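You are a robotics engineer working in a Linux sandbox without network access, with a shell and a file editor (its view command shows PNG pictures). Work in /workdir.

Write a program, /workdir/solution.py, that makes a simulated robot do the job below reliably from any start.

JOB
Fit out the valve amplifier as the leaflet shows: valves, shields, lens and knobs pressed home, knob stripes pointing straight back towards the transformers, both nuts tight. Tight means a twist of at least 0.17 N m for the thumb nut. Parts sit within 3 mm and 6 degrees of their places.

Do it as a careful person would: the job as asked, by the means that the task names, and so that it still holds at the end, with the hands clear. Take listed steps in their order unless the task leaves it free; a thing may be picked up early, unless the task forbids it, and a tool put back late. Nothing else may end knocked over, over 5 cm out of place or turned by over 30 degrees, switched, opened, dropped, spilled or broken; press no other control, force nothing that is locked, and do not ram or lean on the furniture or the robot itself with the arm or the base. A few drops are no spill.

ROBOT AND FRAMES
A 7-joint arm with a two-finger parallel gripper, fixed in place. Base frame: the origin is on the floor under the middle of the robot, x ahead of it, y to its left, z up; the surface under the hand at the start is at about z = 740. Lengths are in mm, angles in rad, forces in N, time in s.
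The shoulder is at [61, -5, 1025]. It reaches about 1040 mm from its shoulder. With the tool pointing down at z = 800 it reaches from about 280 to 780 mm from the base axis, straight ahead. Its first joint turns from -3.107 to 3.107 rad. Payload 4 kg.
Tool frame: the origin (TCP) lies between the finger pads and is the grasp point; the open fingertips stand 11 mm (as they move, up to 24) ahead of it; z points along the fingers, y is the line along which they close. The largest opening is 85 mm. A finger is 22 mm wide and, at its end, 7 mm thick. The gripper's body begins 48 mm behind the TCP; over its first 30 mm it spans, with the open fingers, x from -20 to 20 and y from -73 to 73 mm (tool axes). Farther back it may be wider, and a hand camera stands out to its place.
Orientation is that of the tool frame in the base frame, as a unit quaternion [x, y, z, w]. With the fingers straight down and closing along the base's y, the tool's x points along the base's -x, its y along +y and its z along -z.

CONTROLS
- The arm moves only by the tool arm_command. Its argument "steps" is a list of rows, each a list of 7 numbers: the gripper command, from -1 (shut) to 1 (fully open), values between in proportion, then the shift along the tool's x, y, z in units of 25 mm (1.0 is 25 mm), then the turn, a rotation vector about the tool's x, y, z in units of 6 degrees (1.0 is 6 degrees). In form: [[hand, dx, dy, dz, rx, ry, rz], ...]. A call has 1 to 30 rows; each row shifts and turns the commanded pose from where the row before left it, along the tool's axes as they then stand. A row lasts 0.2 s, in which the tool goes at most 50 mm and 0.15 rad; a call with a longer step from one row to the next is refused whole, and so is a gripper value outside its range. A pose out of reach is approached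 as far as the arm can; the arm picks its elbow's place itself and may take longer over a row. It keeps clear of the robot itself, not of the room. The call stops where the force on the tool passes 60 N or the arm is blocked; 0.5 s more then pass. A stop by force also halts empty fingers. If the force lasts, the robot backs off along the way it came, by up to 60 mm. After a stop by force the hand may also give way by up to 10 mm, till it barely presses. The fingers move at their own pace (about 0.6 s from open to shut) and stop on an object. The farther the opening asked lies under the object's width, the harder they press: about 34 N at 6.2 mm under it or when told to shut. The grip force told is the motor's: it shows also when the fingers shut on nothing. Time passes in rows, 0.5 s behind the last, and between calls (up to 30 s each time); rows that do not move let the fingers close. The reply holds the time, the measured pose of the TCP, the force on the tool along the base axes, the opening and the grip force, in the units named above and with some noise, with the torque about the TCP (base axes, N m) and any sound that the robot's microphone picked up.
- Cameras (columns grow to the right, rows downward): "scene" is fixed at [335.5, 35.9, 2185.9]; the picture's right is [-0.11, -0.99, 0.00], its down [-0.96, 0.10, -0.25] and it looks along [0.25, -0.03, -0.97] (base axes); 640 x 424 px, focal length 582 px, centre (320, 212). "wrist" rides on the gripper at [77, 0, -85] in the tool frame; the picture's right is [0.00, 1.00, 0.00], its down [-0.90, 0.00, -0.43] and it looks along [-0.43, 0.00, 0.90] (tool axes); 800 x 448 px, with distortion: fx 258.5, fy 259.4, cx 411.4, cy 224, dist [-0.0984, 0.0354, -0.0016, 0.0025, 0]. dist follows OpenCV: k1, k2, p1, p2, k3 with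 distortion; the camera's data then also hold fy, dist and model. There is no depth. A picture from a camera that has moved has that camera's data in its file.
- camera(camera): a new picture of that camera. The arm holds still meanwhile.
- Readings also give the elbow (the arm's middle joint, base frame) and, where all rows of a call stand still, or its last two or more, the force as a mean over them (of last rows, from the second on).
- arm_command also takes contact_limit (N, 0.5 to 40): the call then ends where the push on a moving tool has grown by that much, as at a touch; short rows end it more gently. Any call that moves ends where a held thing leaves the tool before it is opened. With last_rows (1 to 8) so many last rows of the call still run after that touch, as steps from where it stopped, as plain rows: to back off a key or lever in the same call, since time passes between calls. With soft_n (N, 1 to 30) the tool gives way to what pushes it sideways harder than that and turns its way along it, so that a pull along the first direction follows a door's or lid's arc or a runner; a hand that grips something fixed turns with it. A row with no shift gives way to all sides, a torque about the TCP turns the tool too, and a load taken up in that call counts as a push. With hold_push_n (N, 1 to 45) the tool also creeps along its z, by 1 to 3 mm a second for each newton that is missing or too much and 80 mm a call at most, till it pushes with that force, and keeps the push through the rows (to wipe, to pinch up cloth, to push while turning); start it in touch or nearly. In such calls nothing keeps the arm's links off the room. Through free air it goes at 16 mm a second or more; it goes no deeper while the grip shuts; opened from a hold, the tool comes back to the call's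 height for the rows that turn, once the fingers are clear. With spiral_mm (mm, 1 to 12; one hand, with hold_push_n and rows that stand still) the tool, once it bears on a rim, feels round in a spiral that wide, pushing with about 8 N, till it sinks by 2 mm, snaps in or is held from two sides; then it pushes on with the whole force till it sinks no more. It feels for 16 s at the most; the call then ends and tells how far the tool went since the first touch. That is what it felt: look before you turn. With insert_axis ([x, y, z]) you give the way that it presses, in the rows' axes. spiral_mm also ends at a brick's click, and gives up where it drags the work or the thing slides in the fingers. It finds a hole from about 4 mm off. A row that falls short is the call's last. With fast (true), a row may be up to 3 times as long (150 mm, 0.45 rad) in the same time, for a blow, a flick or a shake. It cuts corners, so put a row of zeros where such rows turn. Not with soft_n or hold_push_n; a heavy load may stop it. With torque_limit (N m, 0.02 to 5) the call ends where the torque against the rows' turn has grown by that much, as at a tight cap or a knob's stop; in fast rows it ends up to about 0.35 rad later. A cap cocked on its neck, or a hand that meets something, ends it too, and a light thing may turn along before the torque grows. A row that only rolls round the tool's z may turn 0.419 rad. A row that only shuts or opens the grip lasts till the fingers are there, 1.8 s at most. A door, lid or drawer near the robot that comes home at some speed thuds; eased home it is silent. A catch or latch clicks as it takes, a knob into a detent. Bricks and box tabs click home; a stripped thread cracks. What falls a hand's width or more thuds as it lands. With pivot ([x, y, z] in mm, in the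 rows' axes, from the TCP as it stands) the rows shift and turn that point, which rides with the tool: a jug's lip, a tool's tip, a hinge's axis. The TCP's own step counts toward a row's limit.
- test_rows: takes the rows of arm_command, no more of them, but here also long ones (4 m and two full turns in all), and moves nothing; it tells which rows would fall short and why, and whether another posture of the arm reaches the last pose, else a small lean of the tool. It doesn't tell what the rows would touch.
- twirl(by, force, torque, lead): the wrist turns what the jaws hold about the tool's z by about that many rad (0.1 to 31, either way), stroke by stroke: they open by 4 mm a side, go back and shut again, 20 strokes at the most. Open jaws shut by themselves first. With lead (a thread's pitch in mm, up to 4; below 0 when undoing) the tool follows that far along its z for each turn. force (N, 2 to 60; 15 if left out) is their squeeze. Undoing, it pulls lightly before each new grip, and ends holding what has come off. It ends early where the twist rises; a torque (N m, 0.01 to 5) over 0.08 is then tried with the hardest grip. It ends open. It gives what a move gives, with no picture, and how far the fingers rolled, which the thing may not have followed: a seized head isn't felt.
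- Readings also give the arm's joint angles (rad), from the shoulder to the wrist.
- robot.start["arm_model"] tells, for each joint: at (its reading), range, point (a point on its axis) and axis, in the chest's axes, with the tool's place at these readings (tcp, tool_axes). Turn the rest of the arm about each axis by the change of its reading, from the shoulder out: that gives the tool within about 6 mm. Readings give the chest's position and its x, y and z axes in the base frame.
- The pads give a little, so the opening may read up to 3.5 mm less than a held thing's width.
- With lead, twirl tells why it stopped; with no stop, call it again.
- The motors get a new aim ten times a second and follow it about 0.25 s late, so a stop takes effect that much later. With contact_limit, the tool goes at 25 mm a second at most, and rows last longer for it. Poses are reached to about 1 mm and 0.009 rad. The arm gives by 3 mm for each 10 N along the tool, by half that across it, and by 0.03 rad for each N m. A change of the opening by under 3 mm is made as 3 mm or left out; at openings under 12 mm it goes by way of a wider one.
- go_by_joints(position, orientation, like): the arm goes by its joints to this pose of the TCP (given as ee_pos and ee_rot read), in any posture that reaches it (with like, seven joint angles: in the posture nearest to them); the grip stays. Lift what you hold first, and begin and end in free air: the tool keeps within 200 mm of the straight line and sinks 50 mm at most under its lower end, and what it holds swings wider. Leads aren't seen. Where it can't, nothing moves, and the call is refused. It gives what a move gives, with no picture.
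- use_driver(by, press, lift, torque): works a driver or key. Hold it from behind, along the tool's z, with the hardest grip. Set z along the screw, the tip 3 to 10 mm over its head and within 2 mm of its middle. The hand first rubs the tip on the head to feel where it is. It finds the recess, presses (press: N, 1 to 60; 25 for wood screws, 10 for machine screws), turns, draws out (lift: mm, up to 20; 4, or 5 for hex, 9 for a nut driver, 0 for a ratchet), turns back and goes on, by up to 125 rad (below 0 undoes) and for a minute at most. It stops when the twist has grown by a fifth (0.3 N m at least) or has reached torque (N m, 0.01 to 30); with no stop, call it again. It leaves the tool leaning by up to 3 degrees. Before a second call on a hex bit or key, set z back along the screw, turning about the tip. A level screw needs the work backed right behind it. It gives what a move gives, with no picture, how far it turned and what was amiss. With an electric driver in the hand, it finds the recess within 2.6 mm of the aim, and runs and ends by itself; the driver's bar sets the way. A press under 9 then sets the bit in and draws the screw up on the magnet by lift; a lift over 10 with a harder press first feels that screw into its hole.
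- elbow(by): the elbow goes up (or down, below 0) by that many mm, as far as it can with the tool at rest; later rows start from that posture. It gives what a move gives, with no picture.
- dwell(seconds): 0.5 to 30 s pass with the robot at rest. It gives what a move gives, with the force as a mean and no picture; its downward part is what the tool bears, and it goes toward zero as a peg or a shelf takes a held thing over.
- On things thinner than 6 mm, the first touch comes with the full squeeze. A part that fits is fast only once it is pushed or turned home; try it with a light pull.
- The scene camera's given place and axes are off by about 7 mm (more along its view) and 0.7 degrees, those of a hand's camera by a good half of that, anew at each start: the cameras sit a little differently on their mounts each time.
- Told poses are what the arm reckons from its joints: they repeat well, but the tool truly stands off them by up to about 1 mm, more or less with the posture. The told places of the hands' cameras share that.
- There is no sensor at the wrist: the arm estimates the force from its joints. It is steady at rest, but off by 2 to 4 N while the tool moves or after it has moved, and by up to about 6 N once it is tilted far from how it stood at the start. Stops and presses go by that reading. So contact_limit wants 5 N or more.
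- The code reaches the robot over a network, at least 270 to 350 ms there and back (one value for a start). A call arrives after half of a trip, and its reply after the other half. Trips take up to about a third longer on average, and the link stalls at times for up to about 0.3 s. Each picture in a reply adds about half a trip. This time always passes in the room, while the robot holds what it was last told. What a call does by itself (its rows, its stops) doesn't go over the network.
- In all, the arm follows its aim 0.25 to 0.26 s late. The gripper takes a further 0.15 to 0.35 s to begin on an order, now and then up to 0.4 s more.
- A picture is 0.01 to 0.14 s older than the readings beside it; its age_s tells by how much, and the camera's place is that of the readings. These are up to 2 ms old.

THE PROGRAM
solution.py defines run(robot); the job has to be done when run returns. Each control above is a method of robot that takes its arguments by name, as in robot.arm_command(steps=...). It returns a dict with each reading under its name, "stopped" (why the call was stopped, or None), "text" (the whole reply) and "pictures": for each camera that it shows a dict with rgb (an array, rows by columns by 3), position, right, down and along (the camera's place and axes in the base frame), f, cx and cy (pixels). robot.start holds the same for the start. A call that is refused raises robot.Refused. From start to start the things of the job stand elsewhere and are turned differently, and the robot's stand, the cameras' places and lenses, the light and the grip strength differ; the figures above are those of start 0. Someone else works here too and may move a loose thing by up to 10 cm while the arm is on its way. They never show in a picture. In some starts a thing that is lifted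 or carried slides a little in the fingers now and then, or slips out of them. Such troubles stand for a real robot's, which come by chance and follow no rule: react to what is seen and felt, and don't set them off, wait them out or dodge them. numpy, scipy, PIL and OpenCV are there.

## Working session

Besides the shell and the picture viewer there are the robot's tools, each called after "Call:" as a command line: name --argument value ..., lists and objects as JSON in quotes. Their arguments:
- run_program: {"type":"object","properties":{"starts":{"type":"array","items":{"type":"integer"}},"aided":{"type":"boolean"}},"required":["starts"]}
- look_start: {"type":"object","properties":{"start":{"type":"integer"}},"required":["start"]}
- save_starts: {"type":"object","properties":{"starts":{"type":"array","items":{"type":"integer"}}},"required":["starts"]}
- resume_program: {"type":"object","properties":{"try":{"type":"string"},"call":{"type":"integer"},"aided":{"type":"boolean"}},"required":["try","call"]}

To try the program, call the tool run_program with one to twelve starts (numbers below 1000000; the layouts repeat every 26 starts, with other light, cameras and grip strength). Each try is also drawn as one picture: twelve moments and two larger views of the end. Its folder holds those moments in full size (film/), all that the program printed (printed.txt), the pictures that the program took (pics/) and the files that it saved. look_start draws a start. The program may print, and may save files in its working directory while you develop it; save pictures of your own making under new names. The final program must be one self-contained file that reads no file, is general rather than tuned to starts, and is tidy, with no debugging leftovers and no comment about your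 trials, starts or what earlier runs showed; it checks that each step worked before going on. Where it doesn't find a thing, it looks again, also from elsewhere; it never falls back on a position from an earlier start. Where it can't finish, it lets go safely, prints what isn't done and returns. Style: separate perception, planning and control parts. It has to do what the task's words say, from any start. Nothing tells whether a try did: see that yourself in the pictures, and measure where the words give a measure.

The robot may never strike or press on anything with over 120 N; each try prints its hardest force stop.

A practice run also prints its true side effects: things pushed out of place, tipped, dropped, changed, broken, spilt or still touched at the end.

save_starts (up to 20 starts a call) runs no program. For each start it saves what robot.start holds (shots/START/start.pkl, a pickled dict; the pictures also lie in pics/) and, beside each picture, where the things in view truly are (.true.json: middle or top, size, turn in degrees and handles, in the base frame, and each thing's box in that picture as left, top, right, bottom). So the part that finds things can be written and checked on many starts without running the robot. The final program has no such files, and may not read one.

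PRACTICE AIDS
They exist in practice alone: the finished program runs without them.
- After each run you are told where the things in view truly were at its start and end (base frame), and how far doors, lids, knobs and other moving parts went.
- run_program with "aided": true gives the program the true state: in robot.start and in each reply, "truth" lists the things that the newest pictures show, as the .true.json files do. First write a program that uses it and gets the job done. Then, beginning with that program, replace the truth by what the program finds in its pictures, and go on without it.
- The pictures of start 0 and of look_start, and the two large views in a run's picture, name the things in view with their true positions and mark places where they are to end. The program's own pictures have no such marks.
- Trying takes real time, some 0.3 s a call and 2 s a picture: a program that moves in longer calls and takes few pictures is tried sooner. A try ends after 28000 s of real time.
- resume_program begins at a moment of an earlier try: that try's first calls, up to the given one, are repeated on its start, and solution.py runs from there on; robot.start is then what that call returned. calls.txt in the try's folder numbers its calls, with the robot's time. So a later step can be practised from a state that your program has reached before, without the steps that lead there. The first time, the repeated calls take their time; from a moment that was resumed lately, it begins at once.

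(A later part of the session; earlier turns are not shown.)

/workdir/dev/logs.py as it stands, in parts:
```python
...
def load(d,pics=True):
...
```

```bash
cd /workdir && ls runs/052_start61 | head; ls runs/052_start61/film; cat dev/data.py
```

```text
calls.txt
film
film.png
log.pkl
pics
printed.txt
say.txt
solution.py
00_0s.png
01_67s.png
02_137s.png
03_203s.png
04_332s.png
05_508s.png
06_777s.png
07_1020s.png
08_1256s.png
09_1488s.png
10_1833s.png
11_2261s.png
import sys,pickle,os; sys.path.insert(0,'/workdir')
from dev.logs import *; from dev.mont import *; from lib import *
import lib
np.set_printoptions(suppress=True,precision=2,linewidth=200)
NAMES={'output valve':OUTPUT,'rectifier valve':RECTIFIER,'small valve':SMALL,'valve shield':SHIELD,'valve guard':GUARD,'thumb nut':NUT,'amplifier knob':KNOB,'lamp lens':LENS}
KINDS={k.name:k for k in LEAFLET_ORDER}
def folder(s): return f'/workdir/runs/{"014" if s<12 else "016" if s<19 else "017"}_start{s}'
def scene(s):
    P,T,st=shots(folder(s)); f=f'/workdir/tmp/cal{s}.pkl'
    if not os.path.exists(f):
        V=[View(p_,g,np.zeros(6)) for p_,g in P]; amp,corr=calibrate(V,find_amplifier(V[0])[1]); pickle.dump((amp.R,amp.p,corr),open(f,'wb'))
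    R,p,corr=pickle.load(open(f,'rb'))
    V=[View(p_,g,corr) for p_,g in P]; parts=[]
    for t in T:
        if t['name'] in NAMES:
            k=NAMES[t['name']]; y=t['yaw']+{OUTPUT:-90,RECTIFIER:-90,SMALL:-90,KNOB:90}.get(k,0)
            parts.append((k,resting_pose(k,*t['centre'][:2],math.radians(y)),t))
    return V,Pose(R,p),parts,T,st
def save_bench(s,b,st):
    P=lambda p:None if p is None else (p.R,p.p)
    pickle.dump((P(b.amp),P(b.leaflet),P(b.riser),P(b.rack),b.strangers.heights.astype(np.int16),[(c.kind.name,P(c.pose),c.score) for c in b.loose],{k:v for k,v in st.items() if k!='pictures'}),open(f'/workdir/tmp/bench{s}.pkl','wb'))
def load_bench(s):
    a,l,ri,r,h,parts,st=pickle.load(open(f'/workdir/tmp/bench{s}.pkl','rb'))
    b=Bench(Pose(*a),Pose(*l),Pose(*ri),r and Pose(*r)); b.strangers=HeightMap(b.amp.p,h.astype(np.float32)); b.loose=[Part(KINDS[n],Pose(*p),sc) for n,p,sc in parts]
    b.guard_rest=[c.pose for c in b.loose if c.kind is GUARD][0]
    return b,st
def draw(b,room=None):
    room=room or b.room(); im=cv2.applyColorMap(((room.heights-740)*1.6).clip(0,255).astype(np.uint8),cv2.COLORMAP_TURBO)
    for c in b.loose:
        if c.kind.lying: r,k=room.cells(c.pose([0,0,c.kind.top])); cv2.circle(im,(int(k),int(r)),5,(255,255,255),-1)
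    return np.ascontiguousarray(im.transpose(1,0,2)[::-1,::-1][420:1220,130:1470])
def replay(d):
    """log, corrected views by call number, amp pose"""
    L=load(d); gap=85; P={}
    for n,name,a,r in L:
        if isinstance(r,dict):
            gap=r.get('finger_gap',gap)
            if n and r.get('pictures'): P[n]=(r['pictures']['wrist'],gap,r.get('truth'))
    f=f'{d}/cal.pkl'
    if not os.path.exists(f):
        V=[View(p,g,np.zeros(6)) for p,g,_ in list(P.values())[:17]]; amp,corr=calibrate(V,find_amplifier(V[0])[1]); pickle.dump((amp.R,amp.p,corr),open(f,'wb'))
    R,p,corr=pickle.load(open(f,'rb'))
    class VV(dict):
        def __missing__(s,n): s[n]=View(P[n][0],P[n][1],corr); s[n].truth=P[n][2]; return s[n]
    V=VV(); V.calls=list(P)
    return L,V,Pose(R,p)
def rebuild(d):
    """bench as the run's survey gave it"""
    L=load(d); gap=85; P=[]
    first=int(open(d+'/say.txt').readline().split()[0])
    for n,name,a,r in L:
        if isinstance(r,dict):
            gap=r.get('finger_gap',gap)
            if 0<n<=first and r.get('pictures'): P.append((r['pictures']['wrist'],gap))
    V=[View(p,g,np.zeros(6)) for p,g in P]; amp,corr=calibrate(V,find_amplifier(V[0])[1]); pickle.dump((amp.R,amp.p,corr),open(d+'/cal.pkl','wb'))
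    lf=find_leaflet(V,amp); b=Bench(amp,lf,fit_riser(V,lf),find_rack(V,amp,560,178)); b.loose=find_parts(V,b,b.missing(),amp.p,640)
    b.guard_rest=next(p.pose for p in b.loose if p.kind is GUARD); b.strangers=map_strangers(V,b)
    return b,V,L[0][3]
def overlay(view,room,centre,half=110,z=None,step=.5):
    """a view flattened at height z with the room's outlines"""
    g=plane_grid(Pose(np.eye(3),[*centre[:2],z or centre[2]]),half,half,step)
    im=np.ascontiguousarray(sample(view.rgb,view.lens.project(g))[...,::-1]); h=room.at(g)
    im[cv2.morphologyEx(h,cv2.MORPH_GRADIENT,np.ones((2,2)))>6]=(0,255,0)
    return np.ascontiguousarray(im.transpose(1,0,2)[::-1,::-1])
def survey(s):
    P,R,p,corr,st=pickle.load(open(f'/workdir/tmp/sv_{s}.pkl','rb'))
    return [View(a,g,corr) for a,g in P],Pose(R,p),st
def plain_views(d,n=17):
    """views of a run without log: dict by picture number, amp pose"""
    import json
    F=sorted(x for x in os.listdir(d+'/pics') if x.endswith('wrist.png') and not x.startswith('000'))
    F.sort(key=lambda x:int(x.split('_')[0]))
    def pic(f): return dict(json.load(open(d+'/pics/'+f[:-3]+'json')),rgb=np.ascontiguousarray(cv2.imread(d+'/pics/'+f)[...,::-1]))
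    f=f'{d}/cal.pkl'
    if not os.path.exists(f):
        V=[View(pic(x),85,np.zeros(6)) for x in F[:n]]; amp,corr=calibrate(V,find_amplifier(V[0])[1]); pickle.dump((amp.R,amp.p,corr),open(f,'wb'))
    R,p,corr=pickle.load(open(f,'rb'))
    class VV(dict):
        def __missing__(s,n): s[n]=View(pic('%03d_wrist.png'%n),85,corr); return s[n]
    V=VV(); V.calls=[int(x.split('_')[0]) for x in F]; V.corr=corr
    return V,Pose(R,p)
```

View /workdir/runs/052_start61/film.png

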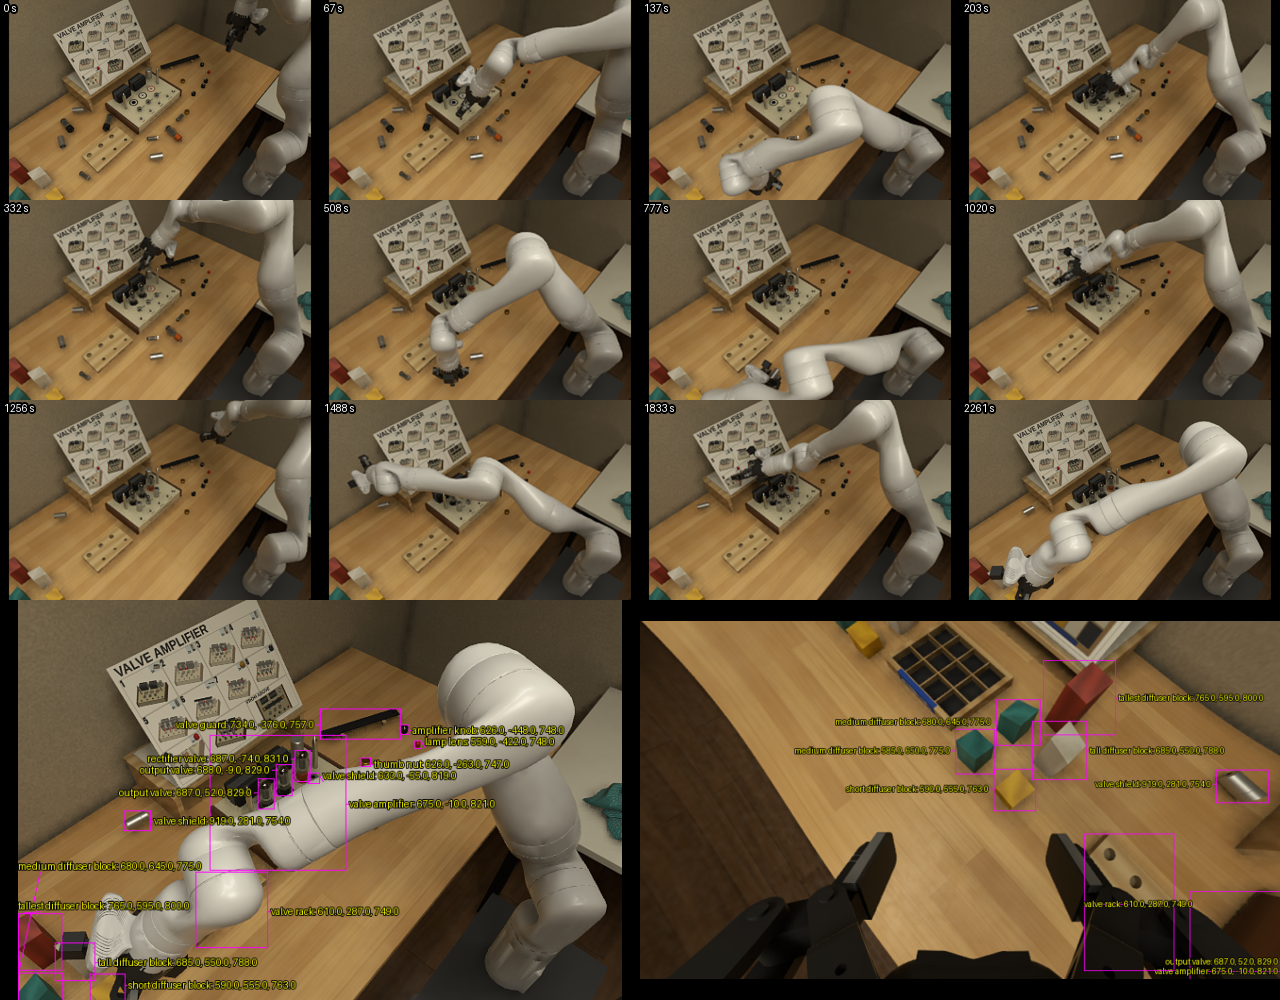

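```bash
cd /workdir && cat src/c2_plan.py; sed -n 1,400p runs/052_start61/calls.txt | sed -n 360,400p | cut -c1-200
```

```text
# ---- Room for the hand ----

TRAVEL_Z = 1000.0       # the TCP's height on the way between things
EASY_REACH = 712.0      # from the shoulder to the wrist, with some bend left in the elbow
LIFT = 30.0             # a hold is entered and left in a straight line over at least this far


@functools.cache
def hand_points(opening):
    """Points on the fingertips, and on the rest of the hand."""
    pieces = finger_pieces(opening)
    return (both_sides(np.vstack([loft_points(piece, 3.7) for piece in pieces[:2]])).astype(np.float32),
            np.vstack([both_sides(loft_points(piece, 10)) for piece in pieces[2:]]
                      + [loft_points(piece, 13) for piece in HAND_PIECES + WRIST_PIECES]).astype(np.float32))


@functools.cache
def pad_corners(opening):
    return both_sides(loft_points(finger_pieces(opening)[0]))


def stays_over(room, poses, points, margin, gap):
    """For each pose, whether these points stay a gap over all that is within a margin."""
    R, p = np.array([pose.R for pose in poses], np.float32), np.array([pose.p for pose in poses], np.float32)
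    points = points @ R.reshape(-1, 3, 3).transpose(0, 2, 1) + p.reshape(-1, 1, 3)
    return np.all(points[..., 2] >= room.at(points, margin) + gap, axis=1)


def hand_is_clear(room, poses, opening, roomy=False):
    tips, rest = hand_points(round(opening))
    clear = stays_over(room, poses, tips, 5 if roomy else 2, 1.4)
    clear[clear] = stays_over(room, list(itertools.compress(poses, clear)), rest, *((14, 9) if roomy else (8, 4)))
    return clear


def way_out(tool):
    """The steepest way up along which the pads slide off what they held."""
    return unit(Z - tool.R[2, 1] * tool.R[:, 1])


def between(a, b, share):
    rotation = Rotation.from_matrix(b.R @ a.R.T).as_rotvec()
    return a.turned(rotation * share, a.p).shifted((b.p - a.p) * share)


# ---- Ways to hold a part ----

PAD_SPOTS = [(0, 4.5), (0, 8), (0, 13), (0, 19), (-7, 4.5), (7, 4.5)]      # across a pad, and back from its tip


@dataclass(eq=False)
class Hold:
    """Where the tool takes hold of a part or lets it go."""

    tool: Pose
    cost: float = 0.0
    opening: float = 0.0
    posture: np.ndarray = None
    way: list = None        # the poses that lead from it up to the travelling height

    def shifted(self, by):
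        return replace(self, tool=self.tool.shifted(by), way=[pose.shifted(by) for pose in self.way])


def grip_frames(part):
    """Orientations of the tool whose fingers close across a part."""
    spine = part.spine
    level = unit(np.cross(Z, spine)) if abs(spine[2]) < 0.99 else part.pose.R[:, 1]
    steepest = 84 if part.kind is not GUARD else 14 if part.pose.p[2] > TABLE_Z + GUARD_REST_HEIGHT else 0
    for line in turn(spine, degrees_range(steepest, 7)) @ level:
        down = unit(line * line[2] - Z)
        for side, pitch in itertools.product((1, -1), degrees_range(67.5, 7.5) if abs(line[2]) < 0.6 else ()):
            ahead = math.cos(pitch) * down + math.sin(pitch) * np.cross(line, down)
            yield np.column_stack([np.cross(side * line, ahead), side * line, ahead])


def pressing_cost(part, R, p):
    """The added cost of tool poses for pressing a part home; inf where the fingers are in the way or far off centre."""
    slant = angle_between(R[:, 2], -part.pose.axis)
    lowest = (p - part.pose.p) @ part.pose.axis + (pad_corners(part.kind.width) @ R.T @ part.pose.axis).min()
    off_centre = np.linalg.norm(p + 15 * R[:, 2] - part.pose.p, axis=1)
    return np.where((lowest > part.kind.sunk + 1.5) & (slant < 1.25) & (off_centre < 58), 1.2 * slant ** 2, math.inf)


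def grip_options(part, frames, to_fit):
    """Holds that have a part well between the pads, whatever may stand in their way, the best first."""
    kind, spine, floor, holds = part.kind, part.spine, DECK_Z if part.on_deck else TABLE_Z, []
    middle, anchors = (part.pose(kind.top * Z), [0]) if part.flat else (part.pose.p, kind.anchors)
    stretch = np.arange(kind.hold[0], kind.hold[1] + 0.1)
    tip, body = fingertip(kind.width), part.points(8.0)
    pad = pad_corners(kind.width + 8) + Z * (tip - fingertip(kind.width + 8))
    spots = np.array([(x, 0, tip - depth) for x, depth in PAD_SPOTS])
    for R in frames:
        p = (middle + np.outer(anchors, spine)[:, None] - spots @ R.T).reshape(-1, 3)
        up = way_out(Pose(R, p))
        p += np.outer(np.maximum(floor + 2 - p[:, 2] - (pad @ R[2]).min(), 0) / up[2], up)
        x, _, z = np.moveaxis((middle + np.outer(stretch, spine) - p[:, None]) @ R, -1, 0)
        inside = np.minimum(PAD_WIDTH / 2 - np.abs(x), PAD_LENGTH / 2 - np.abs(z - tip + PAD_LENGTH / 2))
        length, firm = np.count_nonzero(inside > 0, axis=1), inside.max(axis=1)
        lever = np.abs((inside > 0) @ stretch) / np.maximum(length, 1) / (0.8 * np.ptp(stretch) + 10)
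        costs = (25 / np.maximum(length, 1) + 5 / np.maximum(firm, 0.1) + lever + 12 * R[2, 1] ** 2
                 + 0.5 * angle_between(R[:, 2], -Z) ** 2 + 0.8 * angle_between(R @ CAMERA_ON_HAND.axis, -Z) ** 2
                 + (pressing_cost(part, R, p) if to_fit else 0))
        x, _, z = np.moveaxis((body - p[:, None]) @ R, -1, 0)
        good = (length >= 7) & (firm >= 2.5) & (costs < math.inf) & ~np.any((np.abs(x) < 34) & (z < -42), axis=1)
        distinct = {tuple(np.round(p[i] / 3)): i for i in np.argsort(-costs) if good[i]}
        holds += [Hold(Pose(R, p[i]), costs[i]) for i in distinct.values()]
    return sorted(holds, key=lambda hold: hold.cost)


@dataclass
class Transfer:
    """A plan to take a part and to let it go elsewhere."""

    grip: Hold
    release: Hold
    load: Part              # the part in the tool frame

    @property
    def cost(self):
        return self.grip.cost + self.release.cost


@dataclass
class Shove:
    """A plan to move a part over the table with the fingertips, from behind it or pressing on its top."""

    start: Hold
    end: Hold
    on_top: bool


def gaps_round(part, shifts, points):
    """For each shift of a part, how far these points lie from it, seen from above."""
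    spine = part.spine[:2]
    offsets = points[:, :2] - (part.pose.p + shifts)[:, None, :2]
    along = np.clip(offsets @ spine, -part.kind.core, part.kind.core)
    return np.linalg.norm(offsets - along[..., None] * spine, axis=-1) - part.kind.radius


def lowest_spot(R, opening, side):
    """The lowest spot of one finger (side 1 or -1) or of both (side 0), from the TCP of a tool turned like this."""
    points = hand_points(round(opening))[0]
    points = points[points[:, 1] * side >= 0] @ R.T
    return points[points[:, 2] < points[:, 2].min() + 0.5].mean(axis=0)


def straddles(tool, opening, part):
    """True if the open fingers stand on either side of a part, and low enough to catch it."""
    x, y, _ = tool.inverse()(part.pose.p + np.outer(np.linspace(*part.kind.hold, 50), part.spine)).T
    return (np.any((np.abs(x) < 8) & (np.abs(y) < opening / 2))
            and all((tool.p + lowest_spot(tool.R, opening, side))[2] < part.pose.p[2] + 2 for side in (1, -1)))


def shoving_frames(outward, step, roll_step):
    """Orientations of the tool for shoving, each with a cost for its lean; the steps are in degrees."""
    leans = [(0, 0, roll) for roll in range(0, 360, 15)]
    leans += [(yaw, lean, roll) for lean in (15, 30, 45, 60, 68, 77) for roll in range(0, 360, roll_step)
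              for yaw in [*range(-45, 45, step), *range(45, 315, 15)]]
    for yaw, lean, roll in np.radians(leans):
        yield (turn(Z, outward + yaw) @ turn(Y, math.pi - lean) @ turn(Z, roll),
               lean ** 2 + 0.3 * abs(math.sin(2 * roll)) * lean)
360 843.8 s arm_command
361 845.3 s arm_command
362 847.5 s arm_command
363 849.5 s arm_command
364 858.1 s arm_command
365 860.0 s go_by_joints
366 862.6 s go_by_joints
367 865.2 s go_by_joints
368 867.9 s go_by_joints
369 868.2 s camera
370 870.9 s arm_command
371 871.2 s camera
372 874.0 s arm_command
373 875.5 s arm_command
374 878.0 s arm_command
375 880.4 s arm_command
376 881.6 s arm_command
377 884.7 s arm_command
378 886.6 s arm_command
379 887.9 s arm_command
380 890.5 s arm_command
381 892.4 s arm_command
382 900.6 s go_by_joints
383 901.0 s camera
384 907.1 s go_by_joints
385 907.5 s camera
386 912.1 s go_by_joints
387 916.4 s go_by_joints
388 916.8 s camera
389 932.1 s go_by_joints
390 932.4 s camera
391 934.9 s arm_command
392 935.3 s camera
393 938.1 s arm_command
394 939.6 s arm_command
395 940.7 s arm_command
396 943.2 s arm_command
397 945.7 s arm_command
398 947.8 s arm_command
399 949.0 s arm_command
400 952.0 s arm_command
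```

```bash
cd /workdir && export OMP_NUM_THREADS=1 && dev/build.sh lib.py && cat dev/logs.py && cat > tmp/h1.py <<'E'
from dev.data import *
d='runs/052_start61'
L=load(d)
for n,name,a,r in L:
    if isinstance(r,dict) and (411<=n<=424 or 525<=n<=538 or 842<=n<=855):
        s=''
        if 'ee_pos' in r:
            R=Rotation.from_quat(r['ee_rot']).as_matrix()
            s=f"{np.round(r['ee_pos'],1)} z{R[:,2].round(2)} y{R[:,1].round(2)} gap {r['finger_gap']} F{r['wrist_force']} {r.get('stopped')}"
        t=[(x['centre'],x['yaw']) for x in (r.get('truth') or []) if x['name']=='valve shield' and x['centre'][2]<780]
        print(n,name,s,t)
E
PYTHONPATH=. python tmp/h1.py; grep -n "SHIELD" src/a3_parts.py src/a2_things.py | head -20
```

```text
import pickle, cv2, numpy as np, glob, json
def load(d,pics=True):
    out=[]; f=open(f'{d}/log.pkl','rb')
    while True:
        try: out.append(pickle.load(f))
        except (EOFError,pickle.UnpicklingError): break
    if pics:
        files={c:sorted(glob.glob(f'{d}/pics/*_{c}.png'),key=lambda f:int(f.split('/')[-1].split('_')[0])) for c in('wrist','scene')}
        for n,name,args,r in out:
            if isinstance(r,dict) and r.get('pictures'):
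                for c,p in r['pictures'].items():
                    p['file']=files[c].pop(0); p['rgb']=cv2.imread(p['file'])[:,:,::-1].copy()
    return out
def shots(d):
    """wrist pictures with the gap at the time, and the merged truth"""
    L=load(d); out=[]; T=[]; gap=85
    for n,name,a,r in L:
        if not isinstance(r,dict): continue
        gap=r.get('finger_gap',gap)
        if r.get('pictures') and n: out.append((r['pictures']['wrist'],gap))
        for t in r.get('truth') or []:
            if not any(u['name']==t['name'] and np.abs(np.subtract(u['centre'],t['centre'])).max()<3 for u in T): T.append(t)
    return out,T,L[0][3]
src/a3_parts.py:58:SHIELD = Kind("valve shield", COLLARS, 27, [(-27, 0, "hollow"), (-27, 14, "steel"), (27, 14, "steel"), (27, 0, None)],
src/a3_parts.py:71:LEAFLET_ORDER = [OUTPUT, RECTIFIER, SMALL, SHIELD, GUARD, NUT, KNOB, LENS]Traceback (most recent call last):
  File "/workdir/tmp/h1.py", line 1, in <module>
    from dev.data import *
  File "/workdir/dev/data.py", line 2, in <module>
    from dev.logs import *; from dev.mont import *; from lib import *
    ^^^^^^^^^^^^^^^^^^^^^^
  File "/workdir/dev/logs.py", line 1, in <module>
    import pickle, cv2, numpy as np, glob, json
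ModuleNotFoundError: No module named 'cv2'
```

```bash
cd /workdir && cat src/a3_parts.py; sed -n 1,200p src/a1_base.py | grep -n "def fingertip" -A14
```

```text
# ---- The parts: each has its origin in its middle and its z axis towards its top ----


@dataclass(frozen=True, eq=False)
class Kind:
    name: str
    places: list            # where on the deck the parts of this kind belong
    seat: float             # height of a fitted part's middle over the deck
    profile: list           # (height, radius, colour up to the next entry), from the bottom up
    width: float            # between the pads
    hold: tuple             # the stretch of the body that the pads may touch
    anchors: tuple          # points of that stretch to aim the fingers at
    sunk: float             # when it is fitted, there is no room for fingers below this height
    lying: tuple = None     # if it rests on its side: height of its middle and rise of its axis
    rise: float = 22.0      # how far over its seat it is well clear of all that stands there
    rim: float = 12.0       # how far over its seat it stands if it just misses
    play: float = 1.8       # the spacing of tries that are sure to hit its hole or stud
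    tries: int = 12
    rubs: bool = False      # whether it may be rubbed round on a rim without harm
    yaws: tuple = tuple(np.radians(np.arange(0, 360, 15)))      # how it may be turned when fitted

    @property
    def foot(self):
        return self.profile[0][0]

    @property
    def top(self):
        return self.profile[-1][0]

    @property
    def radius(self):
        return max(r for _, r, _ in self.profile)

    @property
    def core(self):
        """Half the length of the line that the part surrounds by about its radius."""
        return max((GUARD_HALF_LENGTH if self is GUARD else self.top) - self.radius, 0)

    @property
    def long(self):
        return self.hold[1] - self.hold[0] > 20 or bool(self.lying)


OUTPUT = Kind("output valve", RINGS[:2], 37,
              [(-47.5, 0, "pins"), (-47.5, 9, "pins"), (-37, 9, "black"), (-37, 16, "black"), (-15.5, 16, "black"),
               (-15.5, 15, "glass"), (36, 15, "dome"), (42, 12, "dome"), (46, 7, "dome"), (47.5, 0, None)],
              31.0, hold=(-14, 36), anchors=(-4, 4, 12, 20, 28), sunk=-30, lying=(15.4, -0.02), play=2.7, tries=7)
RECTIFIER = Kind("rectifier valve", RINGS[2:], 39,
                 [(-49.5, 0, "pins"), (-49.5, 9, "pins"), (-38.5, 9, "orange"), (-38.5, 15, "orange"),
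                  (-15, 15, "glass"), (-6, 15.5, "glass"), (12, 19, "glass"), (33, 14, "glass"), (39, 14, "dome"),
                  (46, 9.5, "dome"), (49.5, 0, None)],
                 38.5, hold=(5, 19), anchors=(8, 12, 16), sunk=-30, lying=(18.0, 0.087), play=2.7, tries=7)
SMALL = Kind("small valve", COLLARS, 21,
             [(-27.5, 0, "pins"), (-27.5, 6.5, "pins"), (-20.5, 6.5, "pins"), (-20.5, 10, "glass"), (20, 10, "dome"),
              (24, 7.5, "dome"), (26.5, 4, "dome"), (27.5, 0, None)],
             20.5, hold=(-20, 20), anchors=(-8, 0, 4, 8, 12), sunk=-7, lying=(10.0, 0.0), rubs=True)
SHIELD = Kind("valve shield", COLLARS, 27, [(-27, 0, "hollow"), (-27, 14, "steel"), (27, 14, "steel"), (27, 0, None)],
              28.5, hold=(-27, 27), anchors=(-20, -12, -4, 4, 12, 20), sunk=-13, lying=(14.0, 0.0), rise=59,
              play=1.2, tries=25)
GUARD = Kind("valve guard", [(0, 12)], 97, [(-3, 15, "black"), (3, 15, None)],
             30.0, hold=(-100, 100), anchors=(-88, -45, -31, -14, 0, 14, 31, 45, 88), sunk=-20, rise=26, rim=16,
             tries=25, yaws=(0, math.pi))
NUT = Kind("thumb nut", POSTS, 107, [(-7, 0, "brass"), (-7, 12.5, "brass"), (7, 12.5, "brass"), (7, 0, None)],
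           24.7, hold=(-7, 7), anchors=(-4, 0, 4), sunk=-7, tries=25)
KNOB = Kind("knob", DIALS, 11, [(-8.5, 0, "sheen"), (-8.5, 11.3, "black"), (8.5, 11.3, "sheen"), (8.5, 0, None)],
            22.4, hold=(-8.5, 8.5), anchors=(-4, 0, 4), sunk=-9, rubs=True, yaws=(math.pi / 2,))
LENS = Kind("lamp lens", [LAMP], 10,
            [(-8, 0, "bore"), (-8, 4.5, "red"), (-8, 8.5, "red"), (2, 8.5, "red"), (6, 6, "red"), (8, 0, None)],
            16.5, hold=(-8, 3), anchors=(-5, -2, 1), sunk=-8, rubs=True)
LEAFLET_ORDER = [OUTPUT, RECTIFIER, SMALL, SHIELD, GUARD, NUT, KNOB, LENS]
GUARD_HALF_LENGTH, GUARD_REST_HEIGHT = 127.0, 14.0
GUARD_REST_BLOCKS = [(-70, 0, 8, 26, 14), (70, 0, 8, 26, 14), (0, 0, 70, 8, 5)]     # place, half sizes and height


UPRIGHT, ON_SIDE, ON_HEAD = range(3)        # by how many quarter turns a part that should stand has tipped over


def resting_pose(kind, x, y, yaw, tipped=UPRIGHT):
    """A part's pose at rest on the table. The yaw is that of its top if it lies, else that of its x axis."""
    height, rise = kind.lying or ((-kind.foot, kind.radius, kind.top)[tipped], (1 - tipped) * math.pi / 2)
    return Pose(turn(Z, yaw) @ turn(Y, math.pi / 2 - rise), [x, y, TABLE_Z + height])


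@dataclass(eq=False)
class Part:
    kind: Kind
    pose: Pose
    score: float = 0.0
    note: tuple = None

    @property
    def spine(self):
        return self.pose.R[:, 0] if self.kind is GUARD else self.pose.axis

    @property
    def tipped(self):
        return UPRIGHT if self.kind.long else round(angle_between(self.pose.axis, Z) / (math.pi / 2))

    @property
    def lies(self):
        return bool(self.kind.lying) or self.tipped == ON_SIDE

    @property
    def yaw(self):
        return bearing(self.pose.axis if self.lies else self.pose.R[:, 0])

    @property
    def on_deck(self):
        return self.pose.p[2] > DECK_Z

    @property
    def flat(self):
        """True if the part lies so low that only the very fingertips can take it."""
        return self.pose.p[2] < TABLE_Z + 4

    def points(self, spacing):
        return self.pose(surface(self.kind, spacing)[0])


@functools.cache
def surface(kind, spacing=1.5):
    """Points all over a part, with their outward normals, the areas they stand for and their colours."""
    if kind is GUARD:
        points = loft_points([(z, -GUARD_HALF_LENGTH, GUARD_HALF_LENGTH, -15, 15) for z in (-3, 3)], spacing)
        normals = unit(np.trunc(points / [GUARD_HALF_LENGTH, 15, 3]))
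        return points, normals, np.full(len(points), spacing ** 2), np.full(len(points), "black")
    rows, colours = [], []
    for (s0, r0, colour), (s1, r1, _) in itertools.pairwise(kind.profile):
        length = math.hypot(s1 - s0, r1 - r0)
        rings = math.ceil(length / spacing)
        for t in (np.arange(rings) + 0.5) / rings:
            s, r = s0 + t * (s1 - s0), r0 + t * (r1 - r0)
            count = math.ceil(math.tau * r / spacing)
            for a in (np.arange(count) + len(rows) * 0.38) * math.tau / count:
                rows.append([*(r * heading(a) + s * Z), *((s1 - s0) * heading(a) + (r0 - r1) * Z) / length,
                             math.tau * r / count * length / rings])
            colours += [colour] * count
    rows = np.array(rows)
    return rows[:, :3], rows[:, 3:6], rows[:, 6], np.array(colours)
```

```bash
cd /workdir && export OMP_NUM_THREADS=1 && sed -i '1i import sys; sys.path.insert(0,"/workdir")' tmp/h1.py && python tmp/h1.py; grep -n "def fingertip" -A14 src/*.py; grep -n "def finger_pieces" -A30 src/*.py
```

```text
411 camera  [([858.0, 270.0, 754.0], 137.0)]
412 go_by_joints [820.2 274.7 999.8] z[ 0.87 -0.02 -0.49] y[ 0.04 -0.99  0.13] gap 84.8 F[0.0, -0.5, 0.0] None [([858.0, 270.0, 754.0], 137.0)]
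413 camera  [([858.0, 270.0, 754.0], 137.0)]
414 arm_command [ 820.1  275.  1000.1] z[ 0.87 -0.02 -0.49] y[ 0.04 -0.99  0.13] gap 63.9 F[0.0, -0.5, 0.0] None [([858.0, 270.0, 754.0], 137.0)]
415 arm_command [819.8 276.1 831.7] z[ 0.87 -0.02 -0.5 ] y[ 0.04 -0.99  0.12] gap 63.9 F[-0.4, -2.6, -1.2] None [([858.0, 270.0, 754.0], 137.0)]
416 camera  [([858.0, 270.0, 754.0], 137.0)]
417 arm_command [819.3 270.6 793.3] z[ 0.86  0.03 -0.5 ] y[ 0.03 -1.    0.  ] gap 63.9 F[-0.3, -2.0, 0.7] None [([858.0, 270.0, 754.0], 137.0)]
418 arm_command [820.2 269.6 793.4] z[ 0.86  0.03 -0.5 ] y[ 0.03 -1.    0.  ] gap 63.9 F[-0.5, -2.2, 0.5] None [([858.0, 270.0, 754.0], 137.0)]
419 arm_command [820.5 270.7 764. ] z[ 0.87  0.02 -0.5 ] y[ 0.03 -1.    0.  ] gap 63.9 F[-0.1, -1.9, -1.0] None [([858.0, 270.0, 754.0], 137.0)]
420 arm_command [820.2 270.7 764.1] z[ 0.87  0.02 -0.49] y[ 0.02 -1.    0.  ] gap 0.0 F[0.4, -2.7, -0.7] None [([899.0, 269.0, 754.0], 145.0)]
421 arm_command [820.2 270.7 764.3] z[ 0.87  0.02 -0.49] y[ 0.02 -1.    0.  ] gap 63.2 F[0.4, -2.7, -0.7] None [([910.0, 261.0, 754.0], -35.0)]
422 arm_command [819.7 271.  793.7] z[ 0.87  0.02 -0.49] y[ 0.03 -1.    0.  ] gap 63.2 F[-0.8, -3.5, -1.4] None [([910.0, 261.0, 754.0], -35.0)]
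423 arm_command [ 821.   270.3 1000.4] z[ 0.86  0.02 -0.5 ] y[ 0.03 -1.   -0.  ] gap 63.2 F[0.4, -2.6, 0.5] None [([910.0, 261.0, 754.0], -35.0)]
424 arm_command [ 821.   270.4 1000. ] z[ 0.86  0.02 -0.5 ] y[ 0.03 -1.   -0.  ] gap 85.2 F[0.4, -2.6, 0.4] None [([910.0, 261.0, 754.0], -35.0)]
525 camera  [([920.0, 326.0, 754.0], 139.0)]
526 go_by_joints [ 871.6  320.5 1000.1] z[ 0.54  0.34 -0.77] y[ 0.74 -0.63  0.24] gap 85.2 F[0.0, 0.0, 1.7] None [([920.0, 326.0, 754.0], 139.0)]
527 camera  [([920.0, 326.0, 754.0], 139.0)]
528 arm_command [905.6 331.2 838.6] z[ 0.54  0.34 -0.77] y[ 0.74 -0.63  0.25] gap 85.2 F[0.5, -1.1, 2.3] None [([920.0, 326.0, 754.0], 139.0)]
529 camera  [([920.0, 326.0, 754.0], 139.0)]
530 arm_command [905.3 331.4 838.2] z[ 0.54  0.34 -0.77] y[ 0.74 -0.62  0.25] gap 42.3 F[0.5, -1.1, 2.3] None [([920.0, 326.0, 754.0], 139.0)]
531 arm_command [907.5 331.5 801.9] z[ 0.55  0.33 -0.77] y[ 0.73 -0.64  0.25] gap 42.3 F[-0.6, -1.9, 1.9] None [([920.0, 326.0, 754.0], 139.0)]
532 arm_command [906.8 330.5 801.5] z[ 0.54  0.33 -0.77] y[ 0.73 -0.64  0.24] gap 42.3 F[-0.9, -1.9, 1.9] None [([920.0, 326.0, 754.0], 139.0)]
533 arm_command [912.5 326.4 772.4] z[ 0.55  0.33 -0.77] y[ 0.73 -0.65  0.24] gap 42.3 F[1.5, -3.2, 0.9] None [([920.0, 326.0, 754.0], 139.0)]
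534 arm_command [912.8 326.3 773. ] z[ 0.55  0.33 -0.77] y[ 0.73 -0.64  0.24] gap 28.4 F[0.6, -2.9, 0.8] None [([921.0, 326.0, 754.0], 138.0)]
535 arm_command [907.5 330.8 800.2] z[ 0.55  0.33 -0.77] y[ 0.73 -0.64  0.24] gap 28.4 F[-0.7, -3.2, 0.0] None []
536 arm_command [883.  322.4 965.8] z[ 0.55  0.33 -0.77] y[ 0.73 -0.64  0.24] gap 0.0 F[-1.5, -2.2, 0.7] stopped in row 8: the held thing left the tool; the commanded pose is now the measured one [([991.0, 272.0, 761.0], -60.0)]
537 arm_command [882.9 322.2 965.5] z[ 0.55  0.33 -0.77] y[ 0.73 -0.64  0.24] gap 84.8 F[-1.1, -2.0, 0.4] None [([989.0, 265.0, 754.0], -29.0)]
538 go_by_joints [721.5 256.6 965.5] z[ 0.67  0.24 -0.71] y[ 0.33 -0.94 -0.  ] gap 84.8 F[-0.4, -0.5, 0.1] None [([989.0, 265.0, 754.0], -29.0)]
842 camera  [([927.0, 302.0, 754.0], 151.0)]
843 go_by_joints [ 911.3  300.5 1000.4] z[ 0.7   0.12 -0.7 ] y[ 0.29 -0.95  0.12] gap 85.2 F[0.2, -2.5, 0.0] None [([927.0, 302.0, 754.0], 151.0)]
844 camera  [([927.0, 302.0, 754.0], 151.0)]
845 arm_command [ 911.1  300.8 1000.5] z[ 0.7   0.13 -0.7 ] y[ 0.29 -0.95  0.13] gap 68.3 F[0.0, -2.6, 0.2] None [([927.0, 302.0, 754.0], 151.0)]
846 arm_command [931.6 311.  834.6] z[ 0.7   0.13 -0.7 ] y[ 0.29 -0.95  0.12] gap 68.3 F[0.3, -1.7, 0.7] None [([927.0, 302.0, 754.0], 151.0)]
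847 camera  [([927.0, 302.0, 754.0], 151.0)]
848 arm_command [938.9 313.1 798.7] z[ 0.69  0.17 -0.7 ] y[ 0.35 -0.93  0.12] gap 68.3 F[-1.7, -1.4, -0.9] None [([927.0, 302.0, 754.0], 151.0)]
849 arm_command [939.2 312.6 799.4] z[ 0.69  0.16 -0.7 ] y[ 0.35 -0.93  0.13] gap 68.3 F[-1.6, -2.0, -0.7] None [([927.0, 302.0, 754.0], 151.0)]
850 arm_command [940.8 310.9 769.1] z[ 0.69  0.17 -0.7 ] y[ 0.35 -0.93  0.12] gap 68.3 F[0.0, -2.5, 1.6] None [([927.0, 302.0, 754.0], 151.0)]
851 arm_command [940.4 310.5 768.8] z[ 0.69  0.17 -0.7 ] y[ 0.35 -0.93  0.12] gap 0.0 F[0.2, -1.6, 0.3] None [([919.0, 281.0, 754.0], 171.0)]
852 arm_command [940.5 310.5 769.1] z[ 0.69  0.17 -0.7 ] y[ 0.35 -0.93  0.12] gap 69.2 F[0.3, -1.6, 0.3] None [([919.0, 281.0, 754.0], 171.0)]
853 arm_command [939.7 314.4 799.4] z[ 0.69  0.17 -0.7 ] y[ 0.35 -0.93  0.12] gap 69.2 F[-0.5, -2.9, 0.1] None [([919.0, 281.0, 754.0], 171.0)]
854 arm_command [912.1 302.1 999.5] z[ 0.69  0.17 -0.7 ] y[ 0.35 -0.93  0.12] gap 69.2 F[1.1, -1.1, -0.3] None [([919.0, 281.0, 754.0], 171.0)]
855 arm_command [911.9 302.1 999.8] z[ 0.69  0.17 -0.7 ] y[ 0.35 -0.93  0.12] gap 85.2 F[1.5, -1.1, -0.3] None [([919.0, 281.0, 754.0], 171.0)]
src/a2_things.py:9:def fingertip(opening):
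src/a2_things.py-10-    """How far the fingertips stand ahead of the TCP; they swing forward as they shut."""
src/a2_things.py-11-    return 24 - 57.15 * (0.995 - math.sqrt(1 - ((opening / 2 - 5.6) / 57.15) ** 2))
src/a2_things.py-12-
src/a2_things.py-13-
src/a2_things.py-14-def finger_pieces(opening):
src/a2_things.py-15-    """One finger as lofts between rectangles (z, x from, x to, y from, y to); the pad comes first."""
src/a2_things.py-16-    y, z = opening / 2, fingertip(opening)
src/a2_things.py-17-    crank = -62 - 0.27 * opening
src/a2_things.py-18-    return [((z, -11, 11, y, y + 7), (z - PAD_LENGTH, -11, 11, y, y + 7)),
src/a2_things.py-19-            ((z - 6, -7.5, 7.5, y + 7, y + 13), (z - 38, -7.5, 7.5, y + 7, y + 13)),
src/a2_things.py-20-            ((z - 36, -14, 14, y, y + 14), (z - 46, -19, 19, y, y + 30)),
src/a2_things.py-21-            ((z - 46, -14, 14, y + 17, y + 31), (crank + 3, -14, 14, 52, 68)),
src/a2_things.py-22-            ((z - 46, -19, 19, y, y + 14), (-77, -19, 19, 6, 20))]
src/a2_things.py-23-
src/a2_things.py:14:def finger_pieces(opening):
src/a2_things.py-15-    """One finger as lofts between rectangles (z, x from, x to, y from, y to); the pad comes first."""
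src/a2_things.py-16-    y, z = opening / 2, fingertip(opening)
src/a2_things.py-17-    crank = -62 - 0.27 * opening
src/a2_things.py-18-    return [((z, -11, 11, y, y + 7), (z - PAD_LENGTH, -11, 11, y, y + 7)),
src/a2_things.py-19-            ((z - 6, -7.5, 7.5, y + 7, y + 13), (z - 38, -7.5, 7.5, y + 7, y + 13)),
src/a2_things.py-20-            ((z - 36, -14, 14, y, y + 14), (z - 46, -19, 19, y, y + 30)),
src/a2_things.py-21-            ((z - 46, -14, 14, y + 17, y + 31), (crank + 3, -14, 14, 52, 68)),
src/a2_things.py-22-            ((z - 46, -19, 19, y, y + 14), (-77, -19, 19, 6, 20))]
src/a2_things.py-23-
src/a2_things.py-24-
src/a2_things.py-25-HAND_PIECES = [((-48, -20, 20, -22, 22), (-75, -30, 30, -42, 42)),
src/a2_things.py-26-               ((-66, -14, 14, -68, 68), (-93, -14, 14, -68, 68)),
src/a2_things.py-27-               ((-75, -30, 30, -42, 42), (-100, -38, 38, -42, 42))]
src/a2_things.py-28-WRIST_PIECES = [((-100, -38, 38, -36, 36), (-310, -45, 45, -43, 43)),
src/a2_things.py-29-                ((-83, -55, -35, -17, 17), (-118, -55, -35, -17, 17)),
src/a2_things.py-30-                ((-82, 66, 90, -14, 14), (-110, 66, 99, -14, 14)),
src/a2_things.py-31-                ((-105, 45, 85, -14, 14), (-128, 37, 70, -14, 14)),
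src/a2_things.py-32-                ((-143, 37, 78, -46, 46), (-167, 37, 78, -46, 46))]
src/a2_things.py-33-
src/a2_things.py-34-
src/a2_things.py-35-def loft_points(piece, spacing=1000.0):
src/a2_things.py-36-    """Points on the surface of a loft; with a wide spacing, just its corners."""
src/a2_things.py-37-    front, back = np.array(piece, float)
src/a2_things.py-38-    sizes = abs(front[0] - back[0]), max(front[2] - front[1], back[2] - back[1]), front[4] - front[3]
src/a2_things.py-39-    grid = np.array(list(itertools.product(*(np.linspace(0, 1, math.ceil(s / spacing) + 1) for s in sizes))))
src/a2_things.py-40-    t, u, v = grid[np.any((grid == 0) | (grid == 1), axis=1)].T
src/a2_things.py-41-    z, x0, x1, y0, y1 = (front + np.outer(t, back - front)).T
src/a2_things.py-42-    return np.column_stack([x0 + u * (x1 - x0), y0 + v * (y1 - y0), z])
src/a2_things.py-43-
src/a2_things.py-44-
```

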